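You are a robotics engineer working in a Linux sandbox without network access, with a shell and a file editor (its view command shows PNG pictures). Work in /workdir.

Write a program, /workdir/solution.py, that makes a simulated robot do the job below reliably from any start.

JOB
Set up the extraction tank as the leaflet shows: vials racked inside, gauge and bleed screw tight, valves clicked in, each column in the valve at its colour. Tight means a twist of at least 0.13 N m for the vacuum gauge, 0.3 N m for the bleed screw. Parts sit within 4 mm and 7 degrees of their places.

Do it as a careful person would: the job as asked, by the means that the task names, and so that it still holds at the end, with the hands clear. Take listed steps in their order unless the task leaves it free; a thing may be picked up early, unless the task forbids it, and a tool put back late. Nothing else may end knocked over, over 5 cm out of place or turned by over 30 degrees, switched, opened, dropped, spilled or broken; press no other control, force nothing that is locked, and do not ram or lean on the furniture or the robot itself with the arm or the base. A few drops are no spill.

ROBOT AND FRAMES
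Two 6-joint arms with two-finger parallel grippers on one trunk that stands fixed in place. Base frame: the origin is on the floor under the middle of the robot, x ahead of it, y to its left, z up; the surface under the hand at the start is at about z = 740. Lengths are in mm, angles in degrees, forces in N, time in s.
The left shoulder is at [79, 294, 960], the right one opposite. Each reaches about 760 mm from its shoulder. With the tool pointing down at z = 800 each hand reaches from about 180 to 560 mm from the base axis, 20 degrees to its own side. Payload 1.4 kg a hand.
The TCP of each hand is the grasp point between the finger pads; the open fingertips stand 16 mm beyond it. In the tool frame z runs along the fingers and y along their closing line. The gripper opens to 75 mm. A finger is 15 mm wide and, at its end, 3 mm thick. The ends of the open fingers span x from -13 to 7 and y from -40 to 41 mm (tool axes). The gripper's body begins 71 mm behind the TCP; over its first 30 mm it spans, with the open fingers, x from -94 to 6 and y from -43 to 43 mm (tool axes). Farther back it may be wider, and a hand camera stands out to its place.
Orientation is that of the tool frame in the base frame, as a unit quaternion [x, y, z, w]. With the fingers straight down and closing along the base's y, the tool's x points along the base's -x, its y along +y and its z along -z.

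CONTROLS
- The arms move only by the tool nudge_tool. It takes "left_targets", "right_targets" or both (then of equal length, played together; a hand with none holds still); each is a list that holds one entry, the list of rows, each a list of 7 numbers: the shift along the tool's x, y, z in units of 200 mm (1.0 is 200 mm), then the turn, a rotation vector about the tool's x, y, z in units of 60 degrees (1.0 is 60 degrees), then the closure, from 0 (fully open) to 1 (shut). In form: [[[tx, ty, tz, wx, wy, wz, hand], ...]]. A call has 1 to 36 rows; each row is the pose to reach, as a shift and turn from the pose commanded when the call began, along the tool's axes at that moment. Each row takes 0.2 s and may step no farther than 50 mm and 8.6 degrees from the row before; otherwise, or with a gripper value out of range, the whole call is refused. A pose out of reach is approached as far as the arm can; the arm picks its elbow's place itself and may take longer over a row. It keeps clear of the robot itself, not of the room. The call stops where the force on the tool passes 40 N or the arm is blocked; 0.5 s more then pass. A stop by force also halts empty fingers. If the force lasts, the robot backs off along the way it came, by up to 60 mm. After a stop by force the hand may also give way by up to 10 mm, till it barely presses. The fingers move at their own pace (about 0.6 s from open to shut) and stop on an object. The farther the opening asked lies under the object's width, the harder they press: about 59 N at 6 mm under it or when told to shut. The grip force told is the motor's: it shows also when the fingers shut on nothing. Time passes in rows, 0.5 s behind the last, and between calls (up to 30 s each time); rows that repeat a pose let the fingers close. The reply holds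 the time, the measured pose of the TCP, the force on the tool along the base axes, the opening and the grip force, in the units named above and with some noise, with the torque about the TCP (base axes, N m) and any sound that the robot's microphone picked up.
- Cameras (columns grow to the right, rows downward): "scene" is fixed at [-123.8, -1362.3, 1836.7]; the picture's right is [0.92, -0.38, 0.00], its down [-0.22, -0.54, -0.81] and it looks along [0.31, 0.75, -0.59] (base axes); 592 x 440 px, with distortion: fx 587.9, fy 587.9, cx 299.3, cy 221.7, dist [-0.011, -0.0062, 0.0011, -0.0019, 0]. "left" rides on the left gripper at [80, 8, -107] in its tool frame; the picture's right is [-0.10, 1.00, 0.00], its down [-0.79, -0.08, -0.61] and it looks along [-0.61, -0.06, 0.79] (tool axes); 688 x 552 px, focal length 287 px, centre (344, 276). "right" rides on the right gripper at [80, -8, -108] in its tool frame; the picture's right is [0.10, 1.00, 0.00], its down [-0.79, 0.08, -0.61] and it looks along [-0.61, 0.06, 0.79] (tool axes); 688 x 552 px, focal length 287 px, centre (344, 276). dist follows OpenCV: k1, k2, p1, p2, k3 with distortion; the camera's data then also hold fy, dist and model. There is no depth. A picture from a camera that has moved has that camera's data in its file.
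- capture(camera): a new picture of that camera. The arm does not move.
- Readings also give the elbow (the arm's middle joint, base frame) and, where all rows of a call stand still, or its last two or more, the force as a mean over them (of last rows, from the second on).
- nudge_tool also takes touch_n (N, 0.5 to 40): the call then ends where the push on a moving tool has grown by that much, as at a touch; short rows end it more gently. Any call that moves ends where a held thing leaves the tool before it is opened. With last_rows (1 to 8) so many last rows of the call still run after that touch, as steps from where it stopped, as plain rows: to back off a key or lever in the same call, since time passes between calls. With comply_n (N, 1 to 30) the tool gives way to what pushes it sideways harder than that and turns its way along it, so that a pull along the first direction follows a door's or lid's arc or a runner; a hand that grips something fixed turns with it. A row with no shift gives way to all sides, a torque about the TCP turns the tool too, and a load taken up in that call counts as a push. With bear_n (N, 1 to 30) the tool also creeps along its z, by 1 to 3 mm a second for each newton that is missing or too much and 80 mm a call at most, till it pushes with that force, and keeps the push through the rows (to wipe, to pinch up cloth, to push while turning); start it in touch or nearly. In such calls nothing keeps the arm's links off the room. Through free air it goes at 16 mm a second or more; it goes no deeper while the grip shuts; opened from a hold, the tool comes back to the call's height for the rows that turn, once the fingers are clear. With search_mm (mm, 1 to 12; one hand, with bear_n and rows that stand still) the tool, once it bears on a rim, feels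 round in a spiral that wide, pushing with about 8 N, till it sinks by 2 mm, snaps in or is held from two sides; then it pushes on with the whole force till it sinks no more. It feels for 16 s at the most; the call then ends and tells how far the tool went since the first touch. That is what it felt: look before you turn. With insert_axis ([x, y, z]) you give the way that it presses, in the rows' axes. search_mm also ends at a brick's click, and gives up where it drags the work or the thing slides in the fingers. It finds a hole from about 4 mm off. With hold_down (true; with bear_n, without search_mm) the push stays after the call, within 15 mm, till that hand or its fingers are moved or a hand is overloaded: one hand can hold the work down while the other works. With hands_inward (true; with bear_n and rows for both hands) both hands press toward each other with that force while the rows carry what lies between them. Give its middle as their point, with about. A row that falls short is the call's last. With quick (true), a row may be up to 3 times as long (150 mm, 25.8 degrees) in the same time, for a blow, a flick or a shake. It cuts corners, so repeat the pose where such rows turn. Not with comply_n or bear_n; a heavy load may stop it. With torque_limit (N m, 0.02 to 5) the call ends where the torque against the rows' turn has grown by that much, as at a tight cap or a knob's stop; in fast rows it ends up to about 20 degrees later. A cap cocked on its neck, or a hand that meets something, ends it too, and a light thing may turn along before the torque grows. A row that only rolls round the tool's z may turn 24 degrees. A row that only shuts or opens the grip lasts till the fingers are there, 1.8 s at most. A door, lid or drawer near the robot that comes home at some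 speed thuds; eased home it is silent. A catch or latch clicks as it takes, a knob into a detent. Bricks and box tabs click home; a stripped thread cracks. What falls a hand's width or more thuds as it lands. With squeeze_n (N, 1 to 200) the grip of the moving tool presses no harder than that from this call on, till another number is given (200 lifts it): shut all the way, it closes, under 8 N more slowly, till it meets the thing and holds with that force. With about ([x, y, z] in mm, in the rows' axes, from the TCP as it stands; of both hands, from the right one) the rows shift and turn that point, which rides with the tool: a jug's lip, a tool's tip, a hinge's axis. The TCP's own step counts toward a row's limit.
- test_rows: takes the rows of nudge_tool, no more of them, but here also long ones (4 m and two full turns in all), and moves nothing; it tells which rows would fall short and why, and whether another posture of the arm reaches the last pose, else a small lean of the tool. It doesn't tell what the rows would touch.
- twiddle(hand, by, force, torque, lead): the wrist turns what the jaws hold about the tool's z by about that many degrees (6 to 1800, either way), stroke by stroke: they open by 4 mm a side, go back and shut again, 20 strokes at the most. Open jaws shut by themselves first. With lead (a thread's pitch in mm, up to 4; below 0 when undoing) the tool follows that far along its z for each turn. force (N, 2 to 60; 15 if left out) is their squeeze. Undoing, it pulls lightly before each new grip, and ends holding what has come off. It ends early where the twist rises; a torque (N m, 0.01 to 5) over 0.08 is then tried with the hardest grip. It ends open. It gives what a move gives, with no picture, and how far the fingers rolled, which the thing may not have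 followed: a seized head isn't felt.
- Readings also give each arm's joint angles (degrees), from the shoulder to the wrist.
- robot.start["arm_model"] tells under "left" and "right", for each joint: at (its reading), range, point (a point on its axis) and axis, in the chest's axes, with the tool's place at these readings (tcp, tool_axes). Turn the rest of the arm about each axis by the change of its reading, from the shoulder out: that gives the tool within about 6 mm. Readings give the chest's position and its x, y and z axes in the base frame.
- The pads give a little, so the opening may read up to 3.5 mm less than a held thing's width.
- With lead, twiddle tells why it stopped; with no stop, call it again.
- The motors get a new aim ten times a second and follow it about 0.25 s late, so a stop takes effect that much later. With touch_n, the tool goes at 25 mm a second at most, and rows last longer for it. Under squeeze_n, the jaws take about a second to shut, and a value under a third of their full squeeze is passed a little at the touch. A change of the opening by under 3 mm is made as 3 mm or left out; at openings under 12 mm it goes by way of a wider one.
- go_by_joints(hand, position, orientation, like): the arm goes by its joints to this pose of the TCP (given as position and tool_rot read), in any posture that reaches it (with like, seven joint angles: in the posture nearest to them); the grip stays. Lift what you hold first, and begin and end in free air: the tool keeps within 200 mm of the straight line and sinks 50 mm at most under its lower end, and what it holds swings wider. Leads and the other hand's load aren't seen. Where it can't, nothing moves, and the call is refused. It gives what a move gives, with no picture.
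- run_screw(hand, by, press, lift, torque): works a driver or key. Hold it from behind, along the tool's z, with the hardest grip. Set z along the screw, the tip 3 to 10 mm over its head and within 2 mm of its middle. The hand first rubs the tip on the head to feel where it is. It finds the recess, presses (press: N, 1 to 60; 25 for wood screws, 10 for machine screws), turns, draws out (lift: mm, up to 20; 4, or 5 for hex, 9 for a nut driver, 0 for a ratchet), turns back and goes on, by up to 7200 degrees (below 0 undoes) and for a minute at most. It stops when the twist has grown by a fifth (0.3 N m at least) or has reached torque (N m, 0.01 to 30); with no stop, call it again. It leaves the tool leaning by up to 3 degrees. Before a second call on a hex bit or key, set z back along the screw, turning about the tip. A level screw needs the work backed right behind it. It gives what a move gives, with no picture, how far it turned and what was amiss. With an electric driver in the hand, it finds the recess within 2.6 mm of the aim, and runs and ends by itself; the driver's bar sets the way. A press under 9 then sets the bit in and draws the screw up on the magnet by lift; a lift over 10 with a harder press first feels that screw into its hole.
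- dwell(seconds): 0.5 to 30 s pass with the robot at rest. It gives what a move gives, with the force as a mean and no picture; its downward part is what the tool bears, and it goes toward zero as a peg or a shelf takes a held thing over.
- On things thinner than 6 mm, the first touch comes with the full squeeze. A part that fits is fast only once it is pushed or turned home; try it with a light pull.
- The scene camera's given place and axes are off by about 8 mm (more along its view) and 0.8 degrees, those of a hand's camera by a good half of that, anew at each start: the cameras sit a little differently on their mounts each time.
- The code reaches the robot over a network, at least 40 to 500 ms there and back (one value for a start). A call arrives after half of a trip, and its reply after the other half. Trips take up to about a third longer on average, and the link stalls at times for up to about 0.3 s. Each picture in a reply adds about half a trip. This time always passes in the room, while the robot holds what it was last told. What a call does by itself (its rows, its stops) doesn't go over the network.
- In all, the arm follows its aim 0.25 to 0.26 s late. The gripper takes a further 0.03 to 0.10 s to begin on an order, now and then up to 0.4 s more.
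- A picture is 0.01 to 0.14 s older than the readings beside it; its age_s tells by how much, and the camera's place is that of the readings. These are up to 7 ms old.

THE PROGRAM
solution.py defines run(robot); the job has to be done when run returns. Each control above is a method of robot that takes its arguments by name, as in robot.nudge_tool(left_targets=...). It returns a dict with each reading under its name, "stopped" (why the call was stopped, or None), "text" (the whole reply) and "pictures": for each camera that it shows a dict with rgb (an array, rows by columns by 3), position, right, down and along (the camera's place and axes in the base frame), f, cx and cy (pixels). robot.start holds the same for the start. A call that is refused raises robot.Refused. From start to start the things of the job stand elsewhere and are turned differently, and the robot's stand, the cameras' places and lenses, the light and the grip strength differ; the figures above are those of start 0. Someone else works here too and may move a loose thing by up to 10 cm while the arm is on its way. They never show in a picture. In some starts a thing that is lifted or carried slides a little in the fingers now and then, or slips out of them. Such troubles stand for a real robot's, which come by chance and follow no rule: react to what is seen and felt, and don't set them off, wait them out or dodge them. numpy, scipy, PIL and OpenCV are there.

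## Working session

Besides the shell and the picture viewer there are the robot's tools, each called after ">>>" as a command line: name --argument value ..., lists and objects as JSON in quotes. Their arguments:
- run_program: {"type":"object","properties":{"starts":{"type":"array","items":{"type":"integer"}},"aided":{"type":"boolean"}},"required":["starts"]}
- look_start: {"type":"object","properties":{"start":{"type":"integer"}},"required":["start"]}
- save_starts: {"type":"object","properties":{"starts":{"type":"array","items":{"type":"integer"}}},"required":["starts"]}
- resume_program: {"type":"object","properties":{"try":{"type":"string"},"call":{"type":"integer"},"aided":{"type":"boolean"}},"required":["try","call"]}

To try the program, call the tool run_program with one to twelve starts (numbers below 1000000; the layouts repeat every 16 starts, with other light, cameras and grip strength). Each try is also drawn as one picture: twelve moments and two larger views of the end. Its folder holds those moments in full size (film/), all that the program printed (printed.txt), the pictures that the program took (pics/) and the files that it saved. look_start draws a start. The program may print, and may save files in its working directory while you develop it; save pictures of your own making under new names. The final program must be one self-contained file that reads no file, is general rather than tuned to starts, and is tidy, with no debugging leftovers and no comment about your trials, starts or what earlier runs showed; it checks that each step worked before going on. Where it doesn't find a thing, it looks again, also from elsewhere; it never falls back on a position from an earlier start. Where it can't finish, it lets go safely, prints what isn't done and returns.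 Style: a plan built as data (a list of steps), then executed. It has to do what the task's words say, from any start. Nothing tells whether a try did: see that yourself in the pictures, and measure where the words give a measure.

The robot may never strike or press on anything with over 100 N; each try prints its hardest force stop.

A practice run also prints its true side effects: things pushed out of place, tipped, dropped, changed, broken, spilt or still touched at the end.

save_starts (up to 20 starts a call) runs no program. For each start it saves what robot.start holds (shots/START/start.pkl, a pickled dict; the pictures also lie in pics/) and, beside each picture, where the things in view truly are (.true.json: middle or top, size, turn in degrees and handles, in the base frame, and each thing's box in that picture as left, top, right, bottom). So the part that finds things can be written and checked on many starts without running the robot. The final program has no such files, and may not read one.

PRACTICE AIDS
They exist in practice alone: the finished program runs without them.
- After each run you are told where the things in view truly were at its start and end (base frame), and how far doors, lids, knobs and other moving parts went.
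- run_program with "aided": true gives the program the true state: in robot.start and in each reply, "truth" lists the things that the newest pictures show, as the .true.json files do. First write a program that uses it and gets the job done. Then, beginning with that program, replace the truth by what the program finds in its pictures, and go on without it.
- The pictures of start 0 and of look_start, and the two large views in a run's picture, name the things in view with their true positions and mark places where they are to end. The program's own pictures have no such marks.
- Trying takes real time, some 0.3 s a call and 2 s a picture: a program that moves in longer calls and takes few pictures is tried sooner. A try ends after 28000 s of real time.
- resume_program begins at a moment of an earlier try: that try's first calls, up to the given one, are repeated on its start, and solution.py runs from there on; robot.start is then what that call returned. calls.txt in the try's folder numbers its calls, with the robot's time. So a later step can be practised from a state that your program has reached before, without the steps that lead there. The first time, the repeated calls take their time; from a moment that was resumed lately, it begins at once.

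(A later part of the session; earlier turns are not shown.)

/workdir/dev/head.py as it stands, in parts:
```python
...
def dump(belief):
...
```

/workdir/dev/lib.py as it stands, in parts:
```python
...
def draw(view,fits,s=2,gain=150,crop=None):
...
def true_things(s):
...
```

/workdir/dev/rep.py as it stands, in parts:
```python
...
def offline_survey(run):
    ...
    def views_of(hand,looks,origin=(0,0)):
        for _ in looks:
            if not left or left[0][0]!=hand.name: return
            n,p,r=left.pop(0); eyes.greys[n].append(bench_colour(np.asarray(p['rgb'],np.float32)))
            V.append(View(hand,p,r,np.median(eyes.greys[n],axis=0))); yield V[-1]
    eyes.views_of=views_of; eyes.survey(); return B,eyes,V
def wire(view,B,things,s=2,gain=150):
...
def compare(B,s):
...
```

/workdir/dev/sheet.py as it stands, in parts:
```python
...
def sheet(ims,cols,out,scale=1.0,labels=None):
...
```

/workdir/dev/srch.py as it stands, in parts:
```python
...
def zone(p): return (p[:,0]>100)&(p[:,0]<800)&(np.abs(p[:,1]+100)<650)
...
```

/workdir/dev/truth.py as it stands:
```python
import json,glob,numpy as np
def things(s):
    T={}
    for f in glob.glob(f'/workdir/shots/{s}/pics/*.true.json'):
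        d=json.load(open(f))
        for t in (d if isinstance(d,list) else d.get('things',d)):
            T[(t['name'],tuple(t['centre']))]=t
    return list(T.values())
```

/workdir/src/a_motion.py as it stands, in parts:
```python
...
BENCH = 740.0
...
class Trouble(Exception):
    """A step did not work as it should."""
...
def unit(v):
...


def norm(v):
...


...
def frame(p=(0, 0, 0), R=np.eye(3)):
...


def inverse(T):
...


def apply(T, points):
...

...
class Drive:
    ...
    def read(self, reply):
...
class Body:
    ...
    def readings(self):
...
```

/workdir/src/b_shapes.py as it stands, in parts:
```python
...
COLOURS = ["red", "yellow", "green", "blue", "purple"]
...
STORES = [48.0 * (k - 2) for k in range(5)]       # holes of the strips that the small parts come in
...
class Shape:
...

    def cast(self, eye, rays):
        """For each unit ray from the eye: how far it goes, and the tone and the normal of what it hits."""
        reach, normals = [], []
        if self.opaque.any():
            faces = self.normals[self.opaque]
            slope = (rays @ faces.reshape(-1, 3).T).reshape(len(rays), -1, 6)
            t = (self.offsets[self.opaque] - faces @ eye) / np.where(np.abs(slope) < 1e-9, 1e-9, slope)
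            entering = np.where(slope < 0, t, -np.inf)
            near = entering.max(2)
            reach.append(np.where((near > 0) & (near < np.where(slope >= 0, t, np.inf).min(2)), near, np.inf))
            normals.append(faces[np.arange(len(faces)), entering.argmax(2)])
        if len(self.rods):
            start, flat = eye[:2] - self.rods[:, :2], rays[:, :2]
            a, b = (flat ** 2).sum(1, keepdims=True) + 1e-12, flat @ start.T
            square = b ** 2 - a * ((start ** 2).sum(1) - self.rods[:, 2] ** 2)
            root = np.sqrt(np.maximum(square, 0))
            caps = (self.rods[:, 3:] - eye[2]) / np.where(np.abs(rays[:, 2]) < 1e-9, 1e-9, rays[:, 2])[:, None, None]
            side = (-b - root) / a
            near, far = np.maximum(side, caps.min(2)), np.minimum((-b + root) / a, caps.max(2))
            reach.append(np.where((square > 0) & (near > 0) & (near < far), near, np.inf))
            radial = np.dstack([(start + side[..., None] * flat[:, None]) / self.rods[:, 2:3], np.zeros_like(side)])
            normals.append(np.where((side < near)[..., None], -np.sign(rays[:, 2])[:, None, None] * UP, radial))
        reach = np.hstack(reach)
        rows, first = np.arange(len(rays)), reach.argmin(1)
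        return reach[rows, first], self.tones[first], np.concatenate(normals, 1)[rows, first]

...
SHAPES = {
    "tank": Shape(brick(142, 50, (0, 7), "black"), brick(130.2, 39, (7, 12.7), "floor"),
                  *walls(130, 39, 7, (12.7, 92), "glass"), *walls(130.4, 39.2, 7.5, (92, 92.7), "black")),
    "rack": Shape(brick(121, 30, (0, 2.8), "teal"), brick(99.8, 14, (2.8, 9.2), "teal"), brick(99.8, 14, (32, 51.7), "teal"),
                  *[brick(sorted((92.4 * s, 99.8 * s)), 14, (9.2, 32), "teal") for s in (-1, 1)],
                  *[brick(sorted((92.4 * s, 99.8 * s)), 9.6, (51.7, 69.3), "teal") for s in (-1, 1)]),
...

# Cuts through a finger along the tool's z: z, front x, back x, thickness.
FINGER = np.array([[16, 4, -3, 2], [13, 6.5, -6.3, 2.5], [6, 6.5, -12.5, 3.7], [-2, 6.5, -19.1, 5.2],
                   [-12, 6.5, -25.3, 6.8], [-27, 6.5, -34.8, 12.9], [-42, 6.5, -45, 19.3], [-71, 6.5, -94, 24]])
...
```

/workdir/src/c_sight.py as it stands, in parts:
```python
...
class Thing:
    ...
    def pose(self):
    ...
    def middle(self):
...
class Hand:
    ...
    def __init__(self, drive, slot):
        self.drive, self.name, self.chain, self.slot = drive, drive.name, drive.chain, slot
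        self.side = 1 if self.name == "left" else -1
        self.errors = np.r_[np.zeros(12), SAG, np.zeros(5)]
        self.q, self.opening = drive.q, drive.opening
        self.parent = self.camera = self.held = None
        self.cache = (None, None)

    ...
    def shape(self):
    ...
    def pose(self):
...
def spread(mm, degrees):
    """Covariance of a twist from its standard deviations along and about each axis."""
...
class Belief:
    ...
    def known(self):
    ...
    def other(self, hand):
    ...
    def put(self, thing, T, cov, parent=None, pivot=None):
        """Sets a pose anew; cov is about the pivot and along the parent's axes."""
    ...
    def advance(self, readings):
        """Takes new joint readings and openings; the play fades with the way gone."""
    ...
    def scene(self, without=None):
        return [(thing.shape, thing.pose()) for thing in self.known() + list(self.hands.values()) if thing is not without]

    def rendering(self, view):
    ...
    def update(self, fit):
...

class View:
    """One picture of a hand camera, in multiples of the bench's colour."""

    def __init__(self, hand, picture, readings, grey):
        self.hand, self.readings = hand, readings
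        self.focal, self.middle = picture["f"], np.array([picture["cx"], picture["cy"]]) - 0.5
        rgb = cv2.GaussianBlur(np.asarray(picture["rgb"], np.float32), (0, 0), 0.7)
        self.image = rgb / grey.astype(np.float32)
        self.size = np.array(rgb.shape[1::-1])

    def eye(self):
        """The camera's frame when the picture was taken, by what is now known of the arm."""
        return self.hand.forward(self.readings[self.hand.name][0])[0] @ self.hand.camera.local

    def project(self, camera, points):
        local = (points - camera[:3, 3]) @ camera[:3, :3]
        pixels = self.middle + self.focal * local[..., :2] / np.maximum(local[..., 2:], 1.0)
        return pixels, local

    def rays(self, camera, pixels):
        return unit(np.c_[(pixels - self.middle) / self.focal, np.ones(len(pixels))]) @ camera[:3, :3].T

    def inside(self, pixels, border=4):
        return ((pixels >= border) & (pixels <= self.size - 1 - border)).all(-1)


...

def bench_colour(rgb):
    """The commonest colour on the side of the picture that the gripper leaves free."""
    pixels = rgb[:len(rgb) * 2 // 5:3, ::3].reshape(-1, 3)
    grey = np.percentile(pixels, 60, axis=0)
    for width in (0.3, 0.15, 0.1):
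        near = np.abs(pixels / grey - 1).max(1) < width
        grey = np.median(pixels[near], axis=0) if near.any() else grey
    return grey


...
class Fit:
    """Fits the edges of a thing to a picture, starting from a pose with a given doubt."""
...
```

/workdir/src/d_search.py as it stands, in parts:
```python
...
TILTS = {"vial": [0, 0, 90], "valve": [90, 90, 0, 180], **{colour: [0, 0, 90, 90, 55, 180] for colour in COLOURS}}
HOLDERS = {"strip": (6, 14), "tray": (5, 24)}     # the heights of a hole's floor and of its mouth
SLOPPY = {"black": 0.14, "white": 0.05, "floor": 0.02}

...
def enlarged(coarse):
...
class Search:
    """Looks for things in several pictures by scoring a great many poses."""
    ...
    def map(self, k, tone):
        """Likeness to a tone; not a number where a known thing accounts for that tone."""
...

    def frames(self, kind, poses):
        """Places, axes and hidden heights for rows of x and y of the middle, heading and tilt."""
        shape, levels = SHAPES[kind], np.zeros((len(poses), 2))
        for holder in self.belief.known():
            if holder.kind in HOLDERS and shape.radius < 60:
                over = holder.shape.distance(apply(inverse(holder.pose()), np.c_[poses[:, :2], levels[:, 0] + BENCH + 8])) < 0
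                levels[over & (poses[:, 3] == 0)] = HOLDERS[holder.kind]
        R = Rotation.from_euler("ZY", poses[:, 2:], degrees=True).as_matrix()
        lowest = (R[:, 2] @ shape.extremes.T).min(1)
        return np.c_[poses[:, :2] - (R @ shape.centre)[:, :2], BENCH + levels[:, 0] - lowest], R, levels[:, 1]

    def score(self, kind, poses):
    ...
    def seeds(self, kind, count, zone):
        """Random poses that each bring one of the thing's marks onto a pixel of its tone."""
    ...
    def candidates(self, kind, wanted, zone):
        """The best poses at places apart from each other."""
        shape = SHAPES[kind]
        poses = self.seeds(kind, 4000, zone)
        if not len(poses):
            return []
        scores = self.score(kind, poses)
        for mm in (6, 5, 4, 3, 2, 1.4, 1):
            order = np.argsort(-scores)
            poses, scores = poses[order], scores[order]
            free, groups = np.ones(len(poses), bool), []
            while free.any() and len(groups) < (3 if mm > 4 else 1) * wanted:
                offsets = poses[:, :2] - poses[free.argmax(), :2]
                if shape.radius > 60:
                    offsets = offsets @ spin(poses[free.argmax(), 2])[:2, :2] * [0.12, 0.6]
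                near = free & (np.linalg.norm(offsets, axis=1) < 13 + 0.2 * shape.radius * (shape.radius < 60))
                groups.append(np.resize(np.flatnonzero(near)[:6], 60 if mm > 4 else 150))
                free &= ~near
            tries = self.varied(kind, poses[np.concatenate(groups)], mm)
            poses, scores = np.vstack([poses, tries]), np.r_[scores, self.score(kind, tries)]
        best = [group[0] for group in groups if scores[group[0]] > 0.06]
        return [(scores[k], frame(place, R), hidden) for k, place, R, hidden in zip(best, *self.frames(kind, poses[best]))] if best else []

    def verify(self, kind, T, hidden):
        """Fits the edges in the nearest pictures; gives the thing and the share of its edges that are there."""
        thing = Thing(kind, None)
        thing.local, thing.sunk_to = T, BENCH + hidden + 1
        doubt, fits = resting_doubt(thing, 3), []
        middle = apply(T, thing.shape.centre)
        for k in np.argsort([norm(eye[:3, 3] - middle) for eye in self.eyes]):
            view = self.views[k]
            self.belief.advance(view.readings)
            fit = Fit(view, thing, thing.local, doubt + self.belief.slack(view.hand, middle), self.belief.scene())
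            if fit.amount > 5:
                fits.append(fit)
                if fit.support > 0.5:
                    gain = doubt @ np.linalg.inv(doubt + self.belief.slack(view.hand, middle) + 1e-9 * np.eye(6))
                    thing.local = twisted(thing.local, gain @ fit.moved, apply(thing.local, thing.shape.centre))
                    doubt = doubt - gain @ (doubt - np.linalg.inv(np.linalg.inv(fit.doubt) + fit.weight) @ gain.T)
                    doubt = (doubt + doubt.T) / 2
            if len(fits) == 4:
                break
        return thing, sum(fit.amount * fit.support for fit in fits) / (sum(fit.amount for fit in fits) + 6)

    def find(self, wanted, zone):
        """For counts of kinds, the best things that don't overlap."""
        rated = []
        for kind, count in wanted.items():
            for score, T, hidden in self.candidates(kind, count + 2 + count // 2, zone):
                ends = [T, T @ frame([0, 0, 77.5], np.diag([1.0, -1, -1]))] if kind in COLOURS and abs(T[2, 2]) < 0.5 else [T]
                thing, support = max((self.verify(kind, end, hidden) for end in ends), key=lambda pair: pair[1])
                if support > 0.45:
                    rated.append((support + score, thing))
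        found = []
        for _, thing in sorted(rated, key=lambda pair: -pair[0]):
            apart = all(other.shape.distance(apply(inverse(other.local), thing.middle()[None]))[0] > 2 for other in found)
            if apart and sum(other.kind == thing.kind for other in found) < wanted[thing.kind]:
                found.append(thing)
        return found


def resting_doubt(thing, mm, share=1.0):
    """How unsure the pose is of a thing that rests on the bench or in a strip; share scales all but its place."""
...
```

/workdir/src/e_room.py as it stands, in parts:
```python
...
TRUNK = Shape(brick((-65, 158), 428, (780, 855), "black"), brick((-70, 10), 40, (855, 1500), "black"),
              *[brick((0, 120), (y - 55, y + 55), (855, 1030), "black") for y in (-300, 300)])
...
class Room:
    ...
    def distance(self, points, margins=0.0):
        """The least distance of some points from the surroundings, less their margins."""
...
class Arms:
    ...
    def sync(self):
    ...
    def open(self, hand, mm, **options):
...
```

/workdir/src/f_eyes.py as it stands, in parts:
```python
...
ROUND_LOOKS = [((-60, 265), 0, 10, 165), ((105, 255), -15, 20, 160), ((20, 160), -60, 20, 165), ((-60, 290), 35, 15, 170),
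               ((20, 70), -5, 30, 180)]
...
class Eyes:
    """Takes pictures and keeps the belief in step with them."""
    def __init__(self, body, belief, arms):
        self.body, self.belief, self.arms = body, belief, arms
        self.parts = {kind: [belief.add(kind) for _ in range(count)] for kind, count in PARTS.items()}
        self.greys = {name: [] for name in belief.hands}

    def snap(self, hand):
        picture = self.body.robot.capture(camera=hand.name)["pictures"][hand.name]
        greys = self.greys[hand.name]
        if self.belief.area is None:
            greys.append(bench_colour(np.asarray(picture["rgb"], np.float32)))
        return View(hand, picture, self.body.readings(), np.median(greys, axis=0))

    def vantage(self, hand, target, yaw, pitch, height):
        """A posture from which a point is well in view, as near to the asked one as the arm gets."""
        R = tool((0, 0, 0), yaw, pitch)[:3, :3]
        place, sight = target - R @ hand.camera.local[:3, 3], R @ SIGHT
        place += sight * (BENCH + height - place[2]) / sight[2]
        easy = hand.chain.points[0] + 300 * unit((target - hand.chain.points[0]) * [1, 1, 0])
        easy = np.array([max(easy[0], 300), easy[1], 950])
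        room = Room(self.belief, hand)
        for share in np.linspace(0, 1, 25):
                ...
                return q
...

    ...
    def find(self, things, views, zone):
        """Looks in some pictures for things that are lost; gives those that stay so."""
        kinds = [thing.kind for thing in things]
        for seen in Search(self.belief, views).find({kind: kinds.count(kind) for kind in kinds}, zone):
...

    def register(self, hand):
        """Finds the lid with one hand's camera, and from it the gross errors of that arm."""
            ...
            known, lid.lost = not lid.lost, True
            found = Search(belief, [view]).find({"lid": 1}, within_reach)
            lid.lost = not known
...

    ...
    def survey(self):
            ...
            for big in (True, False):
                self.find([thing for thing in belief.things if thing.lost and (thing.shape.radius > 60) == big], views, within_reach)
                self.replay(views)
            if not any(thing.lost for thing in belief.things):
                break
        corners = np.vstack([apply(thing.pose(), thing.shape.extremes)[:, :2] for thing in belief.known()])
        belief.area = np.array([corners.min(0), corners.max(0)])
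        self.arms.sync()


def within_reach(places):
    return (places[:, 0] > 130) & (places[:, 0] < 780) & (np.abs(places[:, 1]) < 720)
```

View /workdir/v/s13.png

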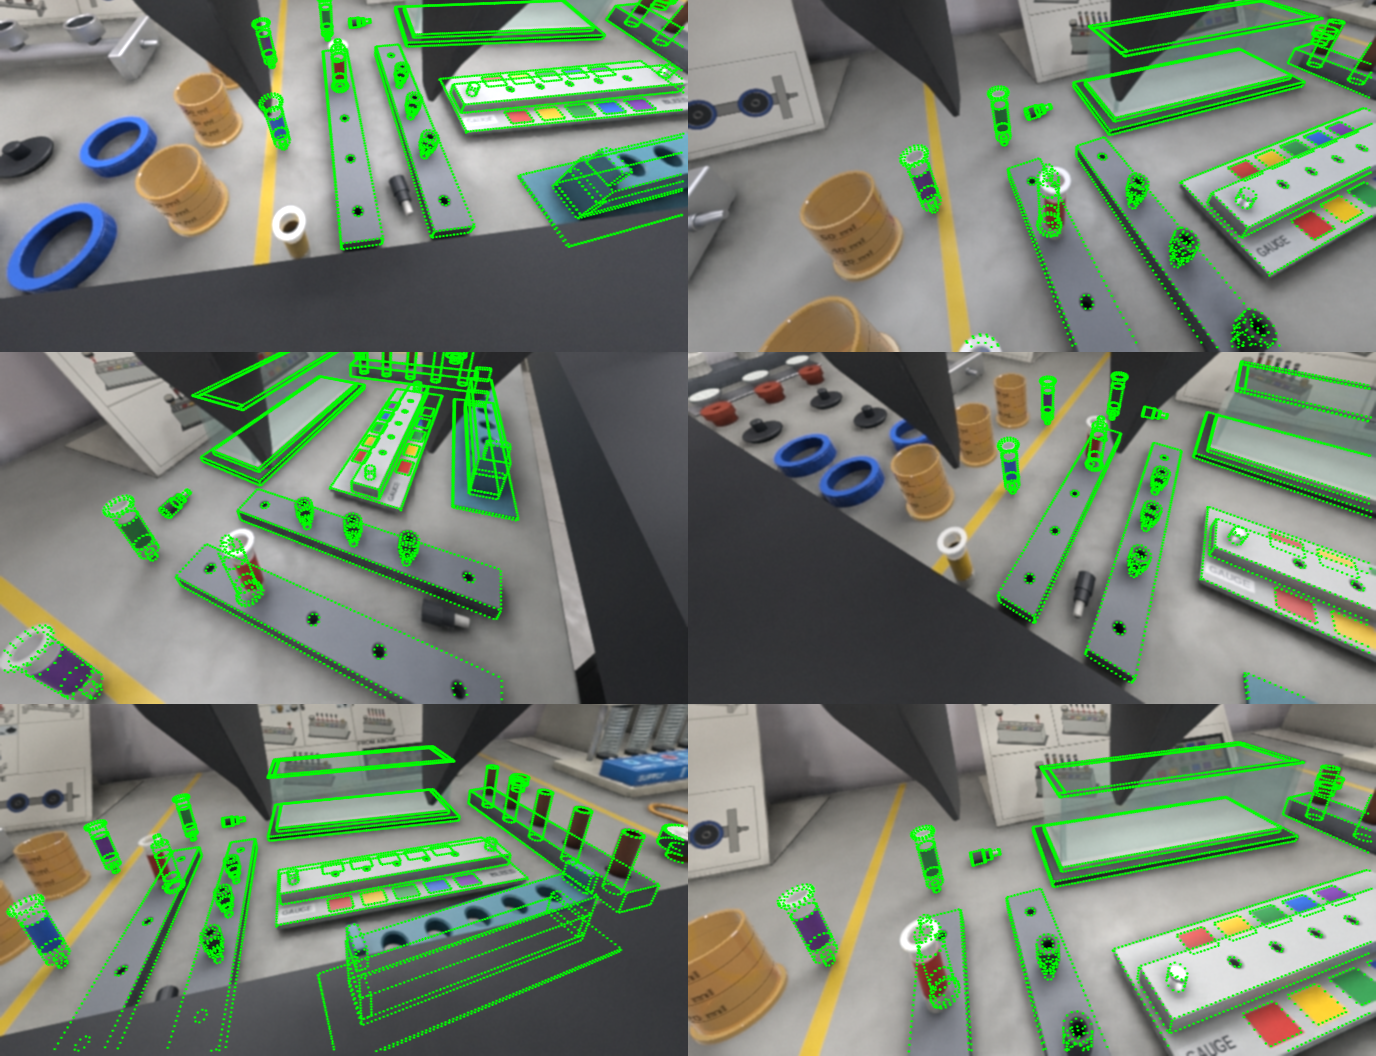

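View /workdir/v/s15.png

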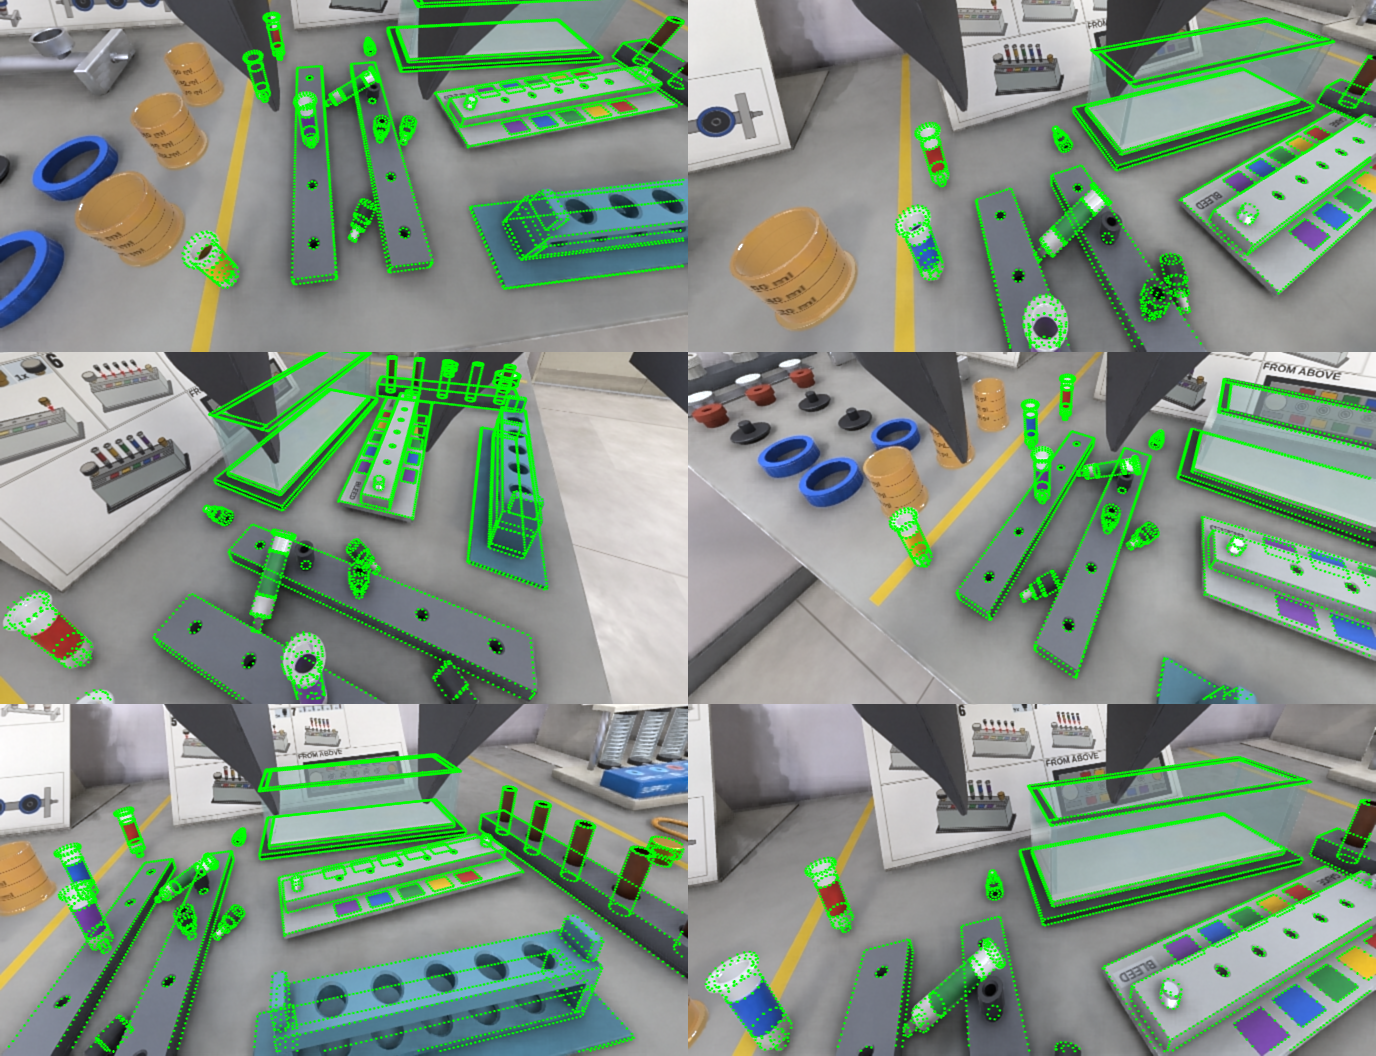

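```bash
cd /workdir; export OPENBLAS_NUM_THREADS=1; python - <<'E'
p='src/e_room.py'; s=open(p).read()
a=s.index('TRUNK ='); b=s.index('AMPLE =')
trunk=s[a:b]; s=s[:a]+s[b:]
open(p,'w').write(s)
p='src/b_shapes.py'; s=open(p).read()
s=s.replace('# Cuts through a finger',trunk+'\n# Cuts through a finger')
open(p,'w').write(s)
p='src/c_sight.py'; s=open(p).read()
s=s.replace('''        return [(thing.shape, thing.pose()) for thing in self.known() + list(self.hands.values()) if thing is not without]
''','''        things = self.known() + list(self.hands.values())
        return [(thing.shape, thing.pose()) for thing in things if thing is not without] + [(TRUNK, np.eye(4))]
''')
a=s.index('class View:'); b=s.index('    def eye(self)')
s=s[:a]+'''class View:
    """One picture of a hand camera, in multiples of the bench's colour."""

    def __init__(self, belief, hand, picture, readings):
        self.hand, self.readings = hand, readings
        self.focal, self.middle = picture["f"], np.array([picture["cx"], picture["cy"]]) - 0.5
        rgb = cv2.GaussianBlur(np.asarray(picture["rgb"], np.float32), (0, 0), 0.7)
        self.size = np.array(rgb.shape[1::-1])
        belief.advance(readings)
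        pixels = np.dstack(np.meshgrid(*(np.arange(6, n, 12) for n in self.size))).reshape(-1, 2)
        eye, rays = self.eye()[:3, 3], self.rays(self.eye(), pixels)
        reach = (BENCH - eye[2]) / np.minimum(rays[:, 2], -1e-3)
        bare = (reach < 450) & within_reach(eye + reach[:, None] * rays) & np.isinf(cast(belief.scene(), eye, rays)[0])
        if bare.sum() > 200 or hand.grey is None:
            hand.grey = commonest(rgb[pixels[bare, 1], pixels[bare, 0]], hand.grey)
        self.image = rgb / hand.grey.astype(np.float32)

'''+s[b:]
a=s.index('def bench_colour'); b=s.index('def cast(')
s=s[:a]+'''def commonest(colours, guess=None):
    grey = np.percentile(colours, 60, axis=0) if guess is None else guess
    for width in (0.35, 0.25, 0.15, 0.1):
        near = np.abs(colours / grey - 1).max(1) < width
        grey = np.median(colours[near], axis=0) if near.any() else grey
    return grey


def within_reach(places):
    return (places[:, 0] > 130) & (places[:, 0] < 780) & (np.abs(places[:, 1]) < 720)


'''+s[b:]
s=s.replace("self.parent = self.camera = self.held = None","self.parent = self.camera = self.held = self.grey = None")
open(p,'w').write(s)
p='src/f_eyes.py'; s=open(p).read()
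s=s[:s.index('\n\ndef within_reach')]
s=s.replace('''        self.greys = {name: [] for name in belief.hands}
''','')
a=s.index('        greys = self.greys'); b=s.index('    def vantage')
s=s[:a]+'''        return View(self.belief, hand, picture, self.body.readings())

'''+s[b:]
open(p,'w').write(s)

p='src/d_search.py'; s=open(p).read()
s=s.replace('''                near = free & (np.linalg.norm(offsets, axis=1) < 13 + 0.2 * shape.radius * (shape.radius < 60))
''','''                near = free & (np.linalg.norm(offsets, axis=1) < 13 + 0.2 * shape.radius * (shape.radius < 60))
                near &= (poses[:, 3] == 0) == (poses[free.argmax(), 3] == 0)
''')
s=s.replace('''        best = [group[0] for group in groups if scores[group[0]] > 0.06]
        return [(scores[k], frame(place, R), hidden) for k, place, R, hidden in zip(best, *self.frames(kind, poses[best]))] if best else []
''','''        holes = self.holes(kind)
        poses = np.vstack([poses[[group[0] for group in groups]], np.c_[holes, np.zeros_like(holes)][zone(holes)]])
        return [(score, frame(place, R), hidden) for score, place, R, hidden in zip(self.score(kind, poses), *self.frames(kind, poses))
                if score > 0.06]
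''')
s=s.replace('''    def frames(self, kind, poses):''','''    def holes(self, kind):
        """Where a thing of a kind could stand in a holder."""
        holders = [thing for thing in self.belief.known() if thing.kind == HOLDER_OF.get(kind)]
        return np.array([apply(holder.pose(), [x, 0, 0])[:2] for holder in holders for x in STORES]).reshape(-1, 2)

    def frames(self, kind, poses):''')
a=s.index('        shape, levels = SHAPES[kind]'); b=s.index('        R = Rotation.from_euler("ZY"')
s=s[:a]+'''        shape, levels = SHAPES[kind], np.zeros((len(poses), 2))
        for hole in self.holes(kind):
            levels[(np.linalg.norm(poses[:, :2] - hole, axis=1) < 5) & (poses[:, 3] == 0)] = HOLDERS[HOLDER_OF[kind]]
'''+s[b:]
s=s.replace('''SLOPPY =''','''HOLDER_OF = {"vial": "tray", "valve": "strip", **dict.fromkeys(COLOURS, "strip")}
SLOPPY =''').replace('"strip": (6, 14)','"strip": (5, 14)')
s=s.replace("count + 2 + count // 2, zone","2 * count + 2, zone")
s=s.replace('''                if support > 0.45:
                    rated.append((support + score, thing))
''','''                if support > 0.45:
                    rated.append((support + 0.5 * score + 0.08 * (hidden > 0) - 0.08 * (0.25 < abs(T[2, 2]) < 0.98), thing))
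''')
open(p,'w').write(s)

p='dev/rep.py'; s=open(p).read()
s=s.replace('''            n,p,r=left.pop(0); eyes.greys[n].append(bench_colour(np.asarray(p['rgb'],np.float32)))
            V.append(View(hand,p,r,np.median(eyes.greys[n],axis=0))); yield V[-1]''','''            n,p,r=left.pop(0); V.append(View(B,hand,p,r)); V[-1].grey=hand.grey; yield V[-1]''')
open(p,'w').write(s)
E
cat > dev/sv.py <<'E'
from rep import *
f0=Eyes.find; v0=Search.verify; seen=[]
def verify(self,kind,T,hidden):
    t,s=v0(self,kind,T,hidden); seen.append((kind,s,t)); return t,s
def find(self,things,views,zone):
    seen.clear(); r=f0(self,things,views,zone)
    if r: print('  views',len(views),'lost',[(t.kind,['%.2f(%d,%d)'%(s,*x.middle()[:2]) for k,s,x in seen if k==t.kind and s>.25]) for t in r])
    return r
Eyes.find=find; Search.verify=verify
for s in sys.argv[1:]:
    run=s if '_' in s else f'008_start{s}'; s=int(run.split('start')[1])
    t0=time.time(); B,eyes,V=offline_survey(run); print(s,compare(B,s),[np.ptp([v.grey[1] for v in V if v.hand.side==k]).round() for k in (1,-1)],'%.0fs'%(time.time()-t0))
    pickle.dump(dict(things=[(t.kind,None if t.local is None else t.pose(),t.sunk_to,t.lost) for t in B.things if t.shape],area=B.area,hands={n:(h.errors,h.camera.local) for n,h in B.hands.items()}),open(f'dev/world{s%16}.pkl','wb'))
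    for k in (1,-1):
        ims=[wire(v,B,B.known(),1) for v in V if v.hand.side==k]; sheet([i[200:] for i in ims[1:5]],2,f'v/s{s}_{k}.png')
E
(python dev/sv.py 0 6 14 1 > v/o1 &  python dev/sv.py 13 15 4 9 > v/o2; wait); cat v/o1 v/o2
```

```text
0 val(510,71,760) val(365,70,760) val(462,70,760) val(329,22,746) [np.float32(18.0), np.float32(11.0)] 18s
6 val(414,70,760) val(595,73,746) val(408,18,745) val(462,217,750) yel:8.7 [np.float32(30.0), np.float32(13.0)] 19s
  views 12 lost [('tray', ['0.44(392,-366)'])]
14 val(609,27,760) val(553,-56,745) val(390,50,745) val(515,-11,745) [np.float32(41.0), np.float32(38.0)] 36s
1 val(595,-14,761) val(526,-60,745) val(485,-45,745) val(368,-76,746) [np.float32(27.0), np.float32(27.0)] 18s
  views 12 lost [('valve', ['0.86(508,48)', '0.28(189,96)', '0.89(363,21)', '0.28(184,327)', '0.32(185,134)', '0.33(282,-159)', '0.36(231,319)', '0.27(282,-176)', '0.85(267,21)', '0.87(315,21)', '0.90(363,21)']), ('yellow', ['0.29(177,-514)', '0.28(170,-512)', '0.38(254,-508)', '0.38(259,-504)', '0.28(187,167)', '0.27(194,165)'])]
  views 25 lost [('valve', ['0.30(234,-354)', '0.25(284,-223)']), ('yellow', ['0.34(178,-514)', '0.31(171,-512)', '0.26(250,-510)', '0.36(339,-514)', '0.34(332,-511)'])]
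13 val(361,20,760) val(508,48,746) val(265,20,760) val(313,20,760) val:LOST yel:LOST [np.float32(26.0), np.float32(24.0)] 39s
15 val(471,89,745) val(630,105,747) val(463,120,760) val(513,120,758) [np.float32(16.0), np.float32(24.0)] 18s
4 val(461,-29,760) val(408,86,745) val(365,-29,760) val(385,-59,745) [np.float32(23.0), np.float32(24.0)] 18s
  views 12 lost [('tray', ['0.41(375,-221)'])]
9 val(359,118,745) val(444,283,745) val(493,197,745) val(443,125,745) red:5.3 yel:5.6 gre:4.5 blu:4.1 [np.float32(19.0), np.float32(9.0)] 25s
```

```bash
cd /workdir; export OPENBLAS_NUM_THREADS=1; cat > dev/t.py <<'E'
from rep import *
B,eyes,V=offline_survey('008_start13'); S=Search(B,V[:12])
W=inverse([T for k,T in true_things(13) if k=='lid'][0]@inverse(B.things[2].pose()))
ims=[]
for kind,p,yaw,tilt in (('yellow',(196,138,775),0,0),('valve',(231,51,747),5,90)):
    c=apply(W,p); P=np.array([[c[0]+a,c[1]+b,y,tilt] for a in range(-4,5,2) for b in range(-4,5,2) for y in ([0] if not tilt else range(0,360,15))],float)
    sc=S.score(kind,P); k=sc.argmax(); print(kind,P[k],sc[k],[(round(s,2),T[:2,3].round()) for s,T,h in S.candidates(kind,4,within_reach)])
    pl,R,h=S.frames(kind,P[k:k+1]); print(S.verify(kind,frame(pl[0],R[0]),0)[1])
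    for j,v in enumerate(V[:12]):
        px,l=v.project(v.eye(),c)
        if v.inside(px,30) and l[2]>40:
            x,y=px.astype(int); a=np.clip(v.image*150,0,255).astype(np.uint8)[...,::-1]; m=S.map(j,'yellow' if not tilt else 'black').astype(np.float32)
            b=np.dstack([np.nan_to_num(m)*255]*2+[np.where(np.isnan(m),255,m*255)]).astype(np.uint8); b[enlarged(S.covers[j][0])<l[2]-6,0]=255
            ims.append(cv2.resize(np.vstack([i[y-30:y+30,x-30:x+30][::-1,::-1] for i in (a,b)]),None,fx=2.5,fy=2.5))
sheet(ims,len(ims),'v/a.png')
B,eyes,V=offline_survey('008_start14'); tray=eyes.parts['tray'][0]; ims=[]
for v in V[1:4]:
    B.advance(v.readings); f=Fit(v,tray,tray.pose(),spread(2,.5),B.scene(tray)); print(f.support,f.amount); ims.append(draw(v,[f],1)[230:])
sheet(ims[:2],2,'v/b.png')
a,b=cv2.imread('v/a.png'),cv2.imread('v/b.png'); w=max(a.shape[1],b.shape[1]); cv2.imwrite('v/a.png',np.vstack([cv2.copyMakeBorder(i,0,0,0,w-i.shape[1],0) for i in (a,b)]))
E
python dev/t.py
```

```text
yellow [200.8  136.82   0.     0.  ] 0.1141358890077647 [(np.float64(0.29), array([ 215., -524.])), (np.float64(0.27), array([ 232., -527.])), (np.float64(0.25), array([ 245., -524.])), (np.float64(0.23), array([ 275., -523.]))]
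0.8326415992263262
valve [233.4   51.64   0.    90.  ] 0.36112793754128847 [(np.float64(0.41), array([ 242., -347.])), (np.float64(0.41), array([ 169., -434.])), (np.float64(0.34), array([ 230., -392.])), (np.float64(0.31), array([322., 484.]))]
0.7774891771065582
0.9069326358729075 38.26166393763211
0.8690793898748609 22.882484151558796
0.9307629160632984 43.833045739739546
```

View /workdir/v/a.png

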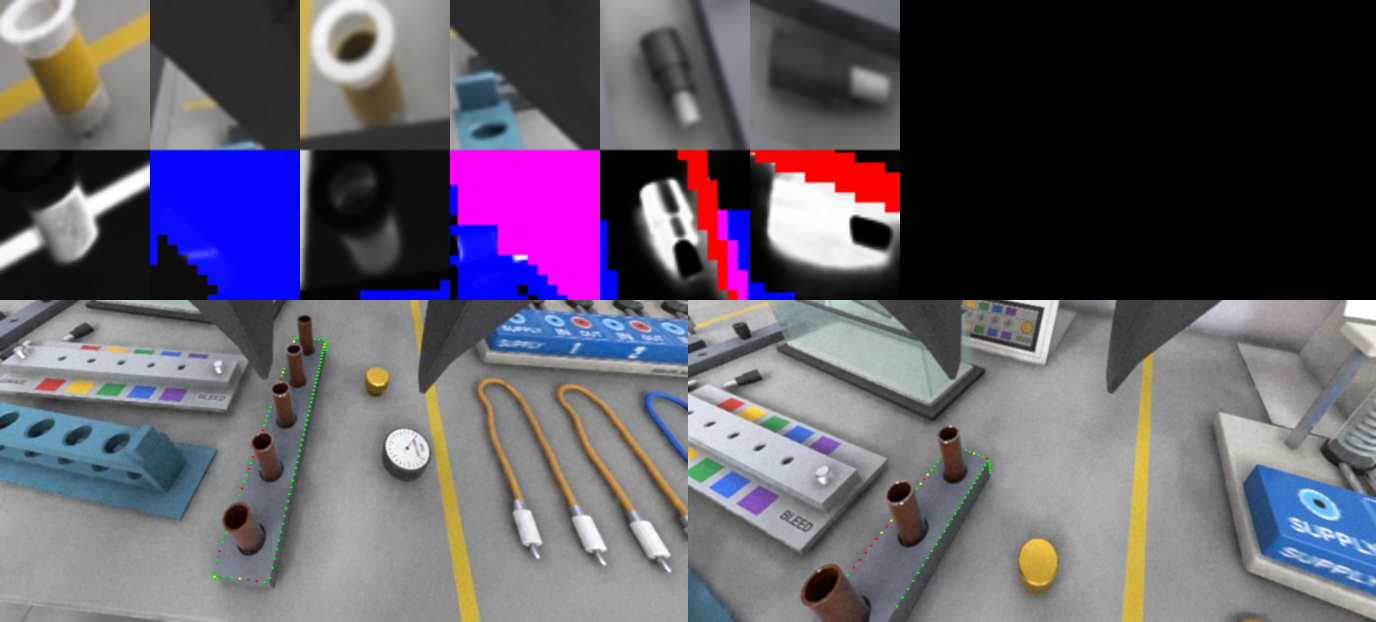

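```bash
cd /workdir; export OPENBLAS_NUM_THREADS=1; python - <<'E'
p='src/d_search.py'; s=open(p).read()
s=s.replace("def find(self, wanted, zone):","def find(self, wanted, zone, spare=2):").replace("2 * count + 2, zone","2 * count + spare, zone")
s=s.replace('''        doubt, fits = resting_doubt(thing, 3), []
''','''        lengthwise = np.r_[T[:3, 0] * 9 * (thing.shape.radius > 60), 0, 0, 0]
        doubt, fits = resting_doubt(thing, 3) + np.outer(lengthwise, lengthwise), []
''')
s=s.replace('''        poses = self.seeds(kind, 4000, zone)''','''        poses = self.seeds(kind, 3000 + 250 * wanted, zone)''')
s=s.replace("if score > 0.06]","if score > 0.03]")
open(p,'w').write(s)
p='src/f_eyes.py'; s=open(p).read()
a=s.index('        kinds = [thing.kind for thing in things]'); b=s.index('    def register')
s=s[:a]+'''        for spare in (2, 22):
            kinds = [thing.kind for thing in things]
            for seen in Search(self.belief, views).find({kind: kinds.count(kind) for kind in kinds}, zone, spare) if kinds else ():
                thing = min((thing for thing in things if thing.kind == seen.kind),
                            key=lambda thing: 0 if thing.local is None else norm(thing.middle() - seen.middle()))
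                self.belief.put(thing, seen.local, resting_doubt(seen, 4), pivot=seen.middle())
                thing.sunk_to = seen.sunk_to
                things = [thing for thing in things if thing.lost]
        return things

'''+s[b:]
open(p,'w').write(s)
E
(python dev/sv.py 0 6 14 1 > v/o1 &  python dev/sv.py 13 15 4 9 > v/o2; wait); cat v/o1 v/o2 | cut -c1-300
```

```text
0 val(459,36,761) val(507,37,761) val(276,-38,746) val(327,-11,747) val(409,402,750) red(407,156,775) yel(294,167,774) gre(606,60,775) blu:10.2 pur(388,105,780) [np.float32(17.0), np.float32(11.0)] 23s
6 val(414,70,760) val(594,73,747) val(408,18,745) val(463,208,745) yel:8.7 [np.float32(30.0), np.float32(13.0)] 20s
14 val(609,27,760) val(553,-56,745) val(390,50,745) val(515,-11,745) val(656,569,747) [np.float32(31.0), np.float32(38.0)] 21s
1 rac(350,-295,773) tan(616,-247,787) val(485,-89,745) val(342,-42,744) val(368,-120,744) val(595,-57,760) val(526,-103,744) red(518,63,774) yel(503,-252,745) gre(688,-53,775) blu(414,0,779) pur(559,71,775) [np.float32(27.0), np.float32(27.0)] 21sTraceback (most recent call last):
  File "/workdir/dev/sv.py", line 12, in <module>
    t0=time.time(); B,eyes,V=offline_survey(run); print(s,compare(B,s),[np.ptp([v.grey[1] for v in V if v.hand.side==k]).round() for k in (1,-1)],'%.0fs'%(time.time()-t0))
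                             ~~~~~~~~~~~~~~^^^^^
  File "/workdir/dev/rep.py", line 37, in offline_survey
    eyes.views_of=views_of; eyes.survey(); return B,eyes,V
                            ~~~~~~~~~~~^^
  File "/workdir/src/f_eyes.py", line 126, in survey
    views.append(self.register(hand))
                 ~~~~~~~~~~~~~^^^^^^
  File "/workdir/src/f_eyes.py", line 98, in register
    raise Trouble("the lid is nowhere to be seen")
lib.Trouble: the lid is nowhere to be seen
```

View /workdir/v/s6_1.png

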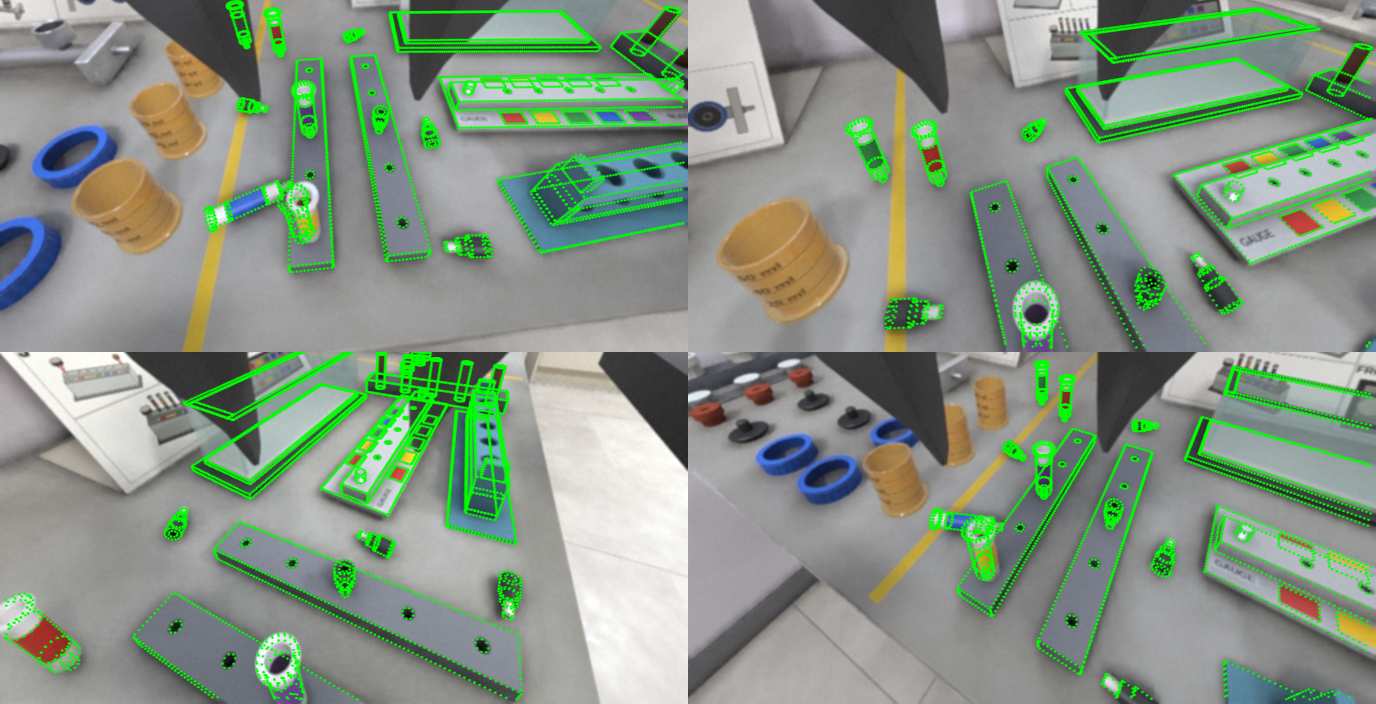

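```bash
cd /workdir; export OPENBLAS_NUM_THREADS=1; python - <<'E'
p='src/d_search.py'; s=open(p).read()
s=s.replace("def find(self, wanted, zone, spare=2):","def find(self, wanted, zone, spare, least):")
s=s.replace('''                if support > 0.45:
                    rated.append((support + 0.5 * score + 0.08 * (hidden > 0) - 0.08 * (0.25 < abs(T[2, 2]) < 0.98), thing))
''','''                cloud = apply(thing.local, thing.shape.cloud)
                cloud = cloud[cloud[:, 2] > thing.sunk_to]
                overlap = max([2] + [-other.shape.distance(apply(inverse(other.pose()), cloud)).min() for other in self.belief.known()])
                support += 0.08 * (hidden > 0) - 0.05 * (0.25 < abs(T[2, 2]) < 0.98) - 0.03 * (overlap - 2)
                if support > least:
                    rated.append((support + 0.5 * score, thing))
''')
s=s.replace("T[:3, 0] * 9 * (thing.shape.radius > 60)","T[:3, 0] * 8 * (kind in HOLDERS)")
open(p,'w').write(s)
p='src/f_eyes.py'; s=open(p).read()
s=s.replace("for spare in (2, 22):","for spare, least in ((2, 0.62), (22, 0.5)):").replace("zone, spare) if kinds","zone, spare, least) if kinds")
a=s.index('            found = Search(belief, [view])'); b=s.index('        raise Trouble("the lid is nowhere')
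s=s[:a]+'''            found = Search(belief, [view]).candidates("lid", 2, within_reach)
            lid.lost = not known
            belief.advance(view.readings)
            for score, T, _ in found[:1]:
                along = np.r_[unit(T[:3, 3] - view.eye()[:3, 3]), 0, 0, 0]
                fit = Fit(view, lid, T, spread(3, 3.5) + 15 ** 2 * np.outer(along, along), belief.scene(lid))
                if score > 0.12 and fit.support > 0.55:
                    if not known:
                        belief.put(lid, T, resting_doubt(T, lid, 30))
                    belief.update(fit)
                    return view
'''.replace("resting_doubt(T, lid, 30)","spread([30, 30, 0.3], [0.15, 0.15, 10])")+s[b:]
s=s.replace('''                self.find([thing for thing in belief.things if thing.lost and (thing.shape.radius > 60) == big], views, within_reach)
''','''                zone = around(self.extent(), [150, 230]) if looks is ROUND_LOOKS and not big else within_reach
                self.find([thing for thing in belief.things if thing.lost and (thing.shape.radius > 60) == big], views, zone)
''')
s=s.replace('''        corners = np.vstack([apply(thing.pose(), thing.shape.extremes)[:, :2] for thing in belief.known()])
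        belief.area = np.array([corners.min(0), corners.max(0)])
        self.arms.sync()
''','''        belief.area = self.extent()
        self.arms.sync()

    def extent(self):
        corners = np.vstack([apply(thing.pose(), thing.shape.extremes)[:, :2] for thing in self.belief.known()])
        return np.array([corners.min(0), corners.max(0)])


def around(box, margin):
    """A zone to search in."""
    return lambda places: within_reach(places) & ((places > box[0] - margin) & (places < box[1] + margin)).all(1)
''')
open(p,'w').write(s)
p='dev/sv.py'; s=open(p).read()
s=s.replace("Eyes.find=find;","""c0=Search.candidates
def cands(self,kind,w,z):
    r=c0(self,kind,w,z)
    if kind=='lid': print('  lid',[round(float(x[0]),2) for x in r],end='')
    return r
Search.candidates=cands
Eyes.find=find;""").replace("    if r: print(","    weak=[(t.kind,round(float(s),2)) for k,s,x in seen for t in things if not t.lost and t.local is not None and np.allclose(t.local,x.local) and s<.7]\n    if weak: print('  weak',weak,end='')\n    if r: print(")
open(p,'w').write(s)
E
(python dev/sv.py 0 6 14 1 > v/o1 &  python dev/sv.py 13 15 4 9 > v/o2; wait); cat v/o1 v/o2 | cut -c1-400
```

```text
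  lid [0.4, 0.14]  lid [0.34, 0.15]  weak [('tray', 0.63), ('strip', 0.59), ('strip', 0.51)]0 val(510,71,760) val(462,70,760) val(365,70,760) val(329,22,746) [np.float32(18.0), np.float32(11.0)] 22s
  lid [0.41, 0.19]  lid [0.39, 0.17]  weak [('rack', 0.66), ('strip', 0.53), ('tray', 0.58)]6 val(414,70,760) val(593,73,748) val(408,18,745) val(464,208,745) [np.float32(30.0), np.float32(13.0)] 23s
  lid [0.38, 0.16]  lid [0.32, 0.16]  weak [('rack', 0.62), ('tray', 0.64), ('strip', 0.54)]14 val(609,27,760) val(553,-56,745) val(390,50,745) val(515,-11,745) [np.float32(31.0), np.float32(38.0)] 21s
  lid [0.35, 0.2]  lid [0.36, 0.19]  weak [('strip', 0.62), ('tray', 0.67)]  weak [('purple', 0.68)]1 val(595,-14,761) val(526,-60,745) val(368,-76,746) val(485,-45,745) [np.float32(27.0), np.float32(27.0)] 22s
  lid [0.06, 0.06]  lid []  lid [0.23, 0.17]  lid [0.33, 0.16]  weak [('strip', 0.67), ('rack', 0.53), ('strip', 0.59)]  weak [('gauge', 0.67)]  views 12 lost [('yellow', ['0.37(205,-514)', '0.36(197,-514)', '0.33(227,165)', '0.32(220,167)', '0.33(287,-512)', '0.32(196,-516)', '0.29(189,-514)', '0.25(226,-515)', '0.32(223,167)', '0.28(216,165)', '0.30(243,163)', '0.31(250,161)', '0.29(281,-514)', 
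  weak [('yellow', 0.67)]13 rac(273,-186,774) tan(535,-151,787) via:10.0 via(505,-355,776) via:9.9 via:9.9 via:10.0 gau(342,-488,754) scr(552,-448,750) val(362,20,760) val(314,20,760) val(265,19,760) val(314,19,756) val(508,47,746) [np.float32(27.0), np.float32(25.0)] 59s
  lid [0.4, 0.15]  lid [0.38, 0.15]  weak [('tray', 0.62), ('strip', 0.55), ('strip', 0.57)]  weak [('valve', 0.65)]15 val(471,89,746) val(630,105,747) val(463,120,760) val(511,120,760) [np.float32(16.0), np.float32(24.0)] 22s
  lid [0.29, 0.12]  lid [0.39, 0.16]  weak [('strip', 0.66), ('strip', 0.64)]4 val(461,-29,760) val(408,86,745) val(365,-29,760) val(395,-62,745) [np.float32(23.0), np.float32(24.0)] 18s
  lid [0.4, 0.15]  lid [0.4, 0.15]  weak [('strip', 0.67), ('tray', 0.66), ('strip', 0.54)]  weak [('valve', 0.69)]9 val(359,118,745) val(451,132,745) val(493,197,745) val(444,283,745) red:4.2 yel:4.8 [np.float32(19.0), np.float32(9.0)] 24s
```

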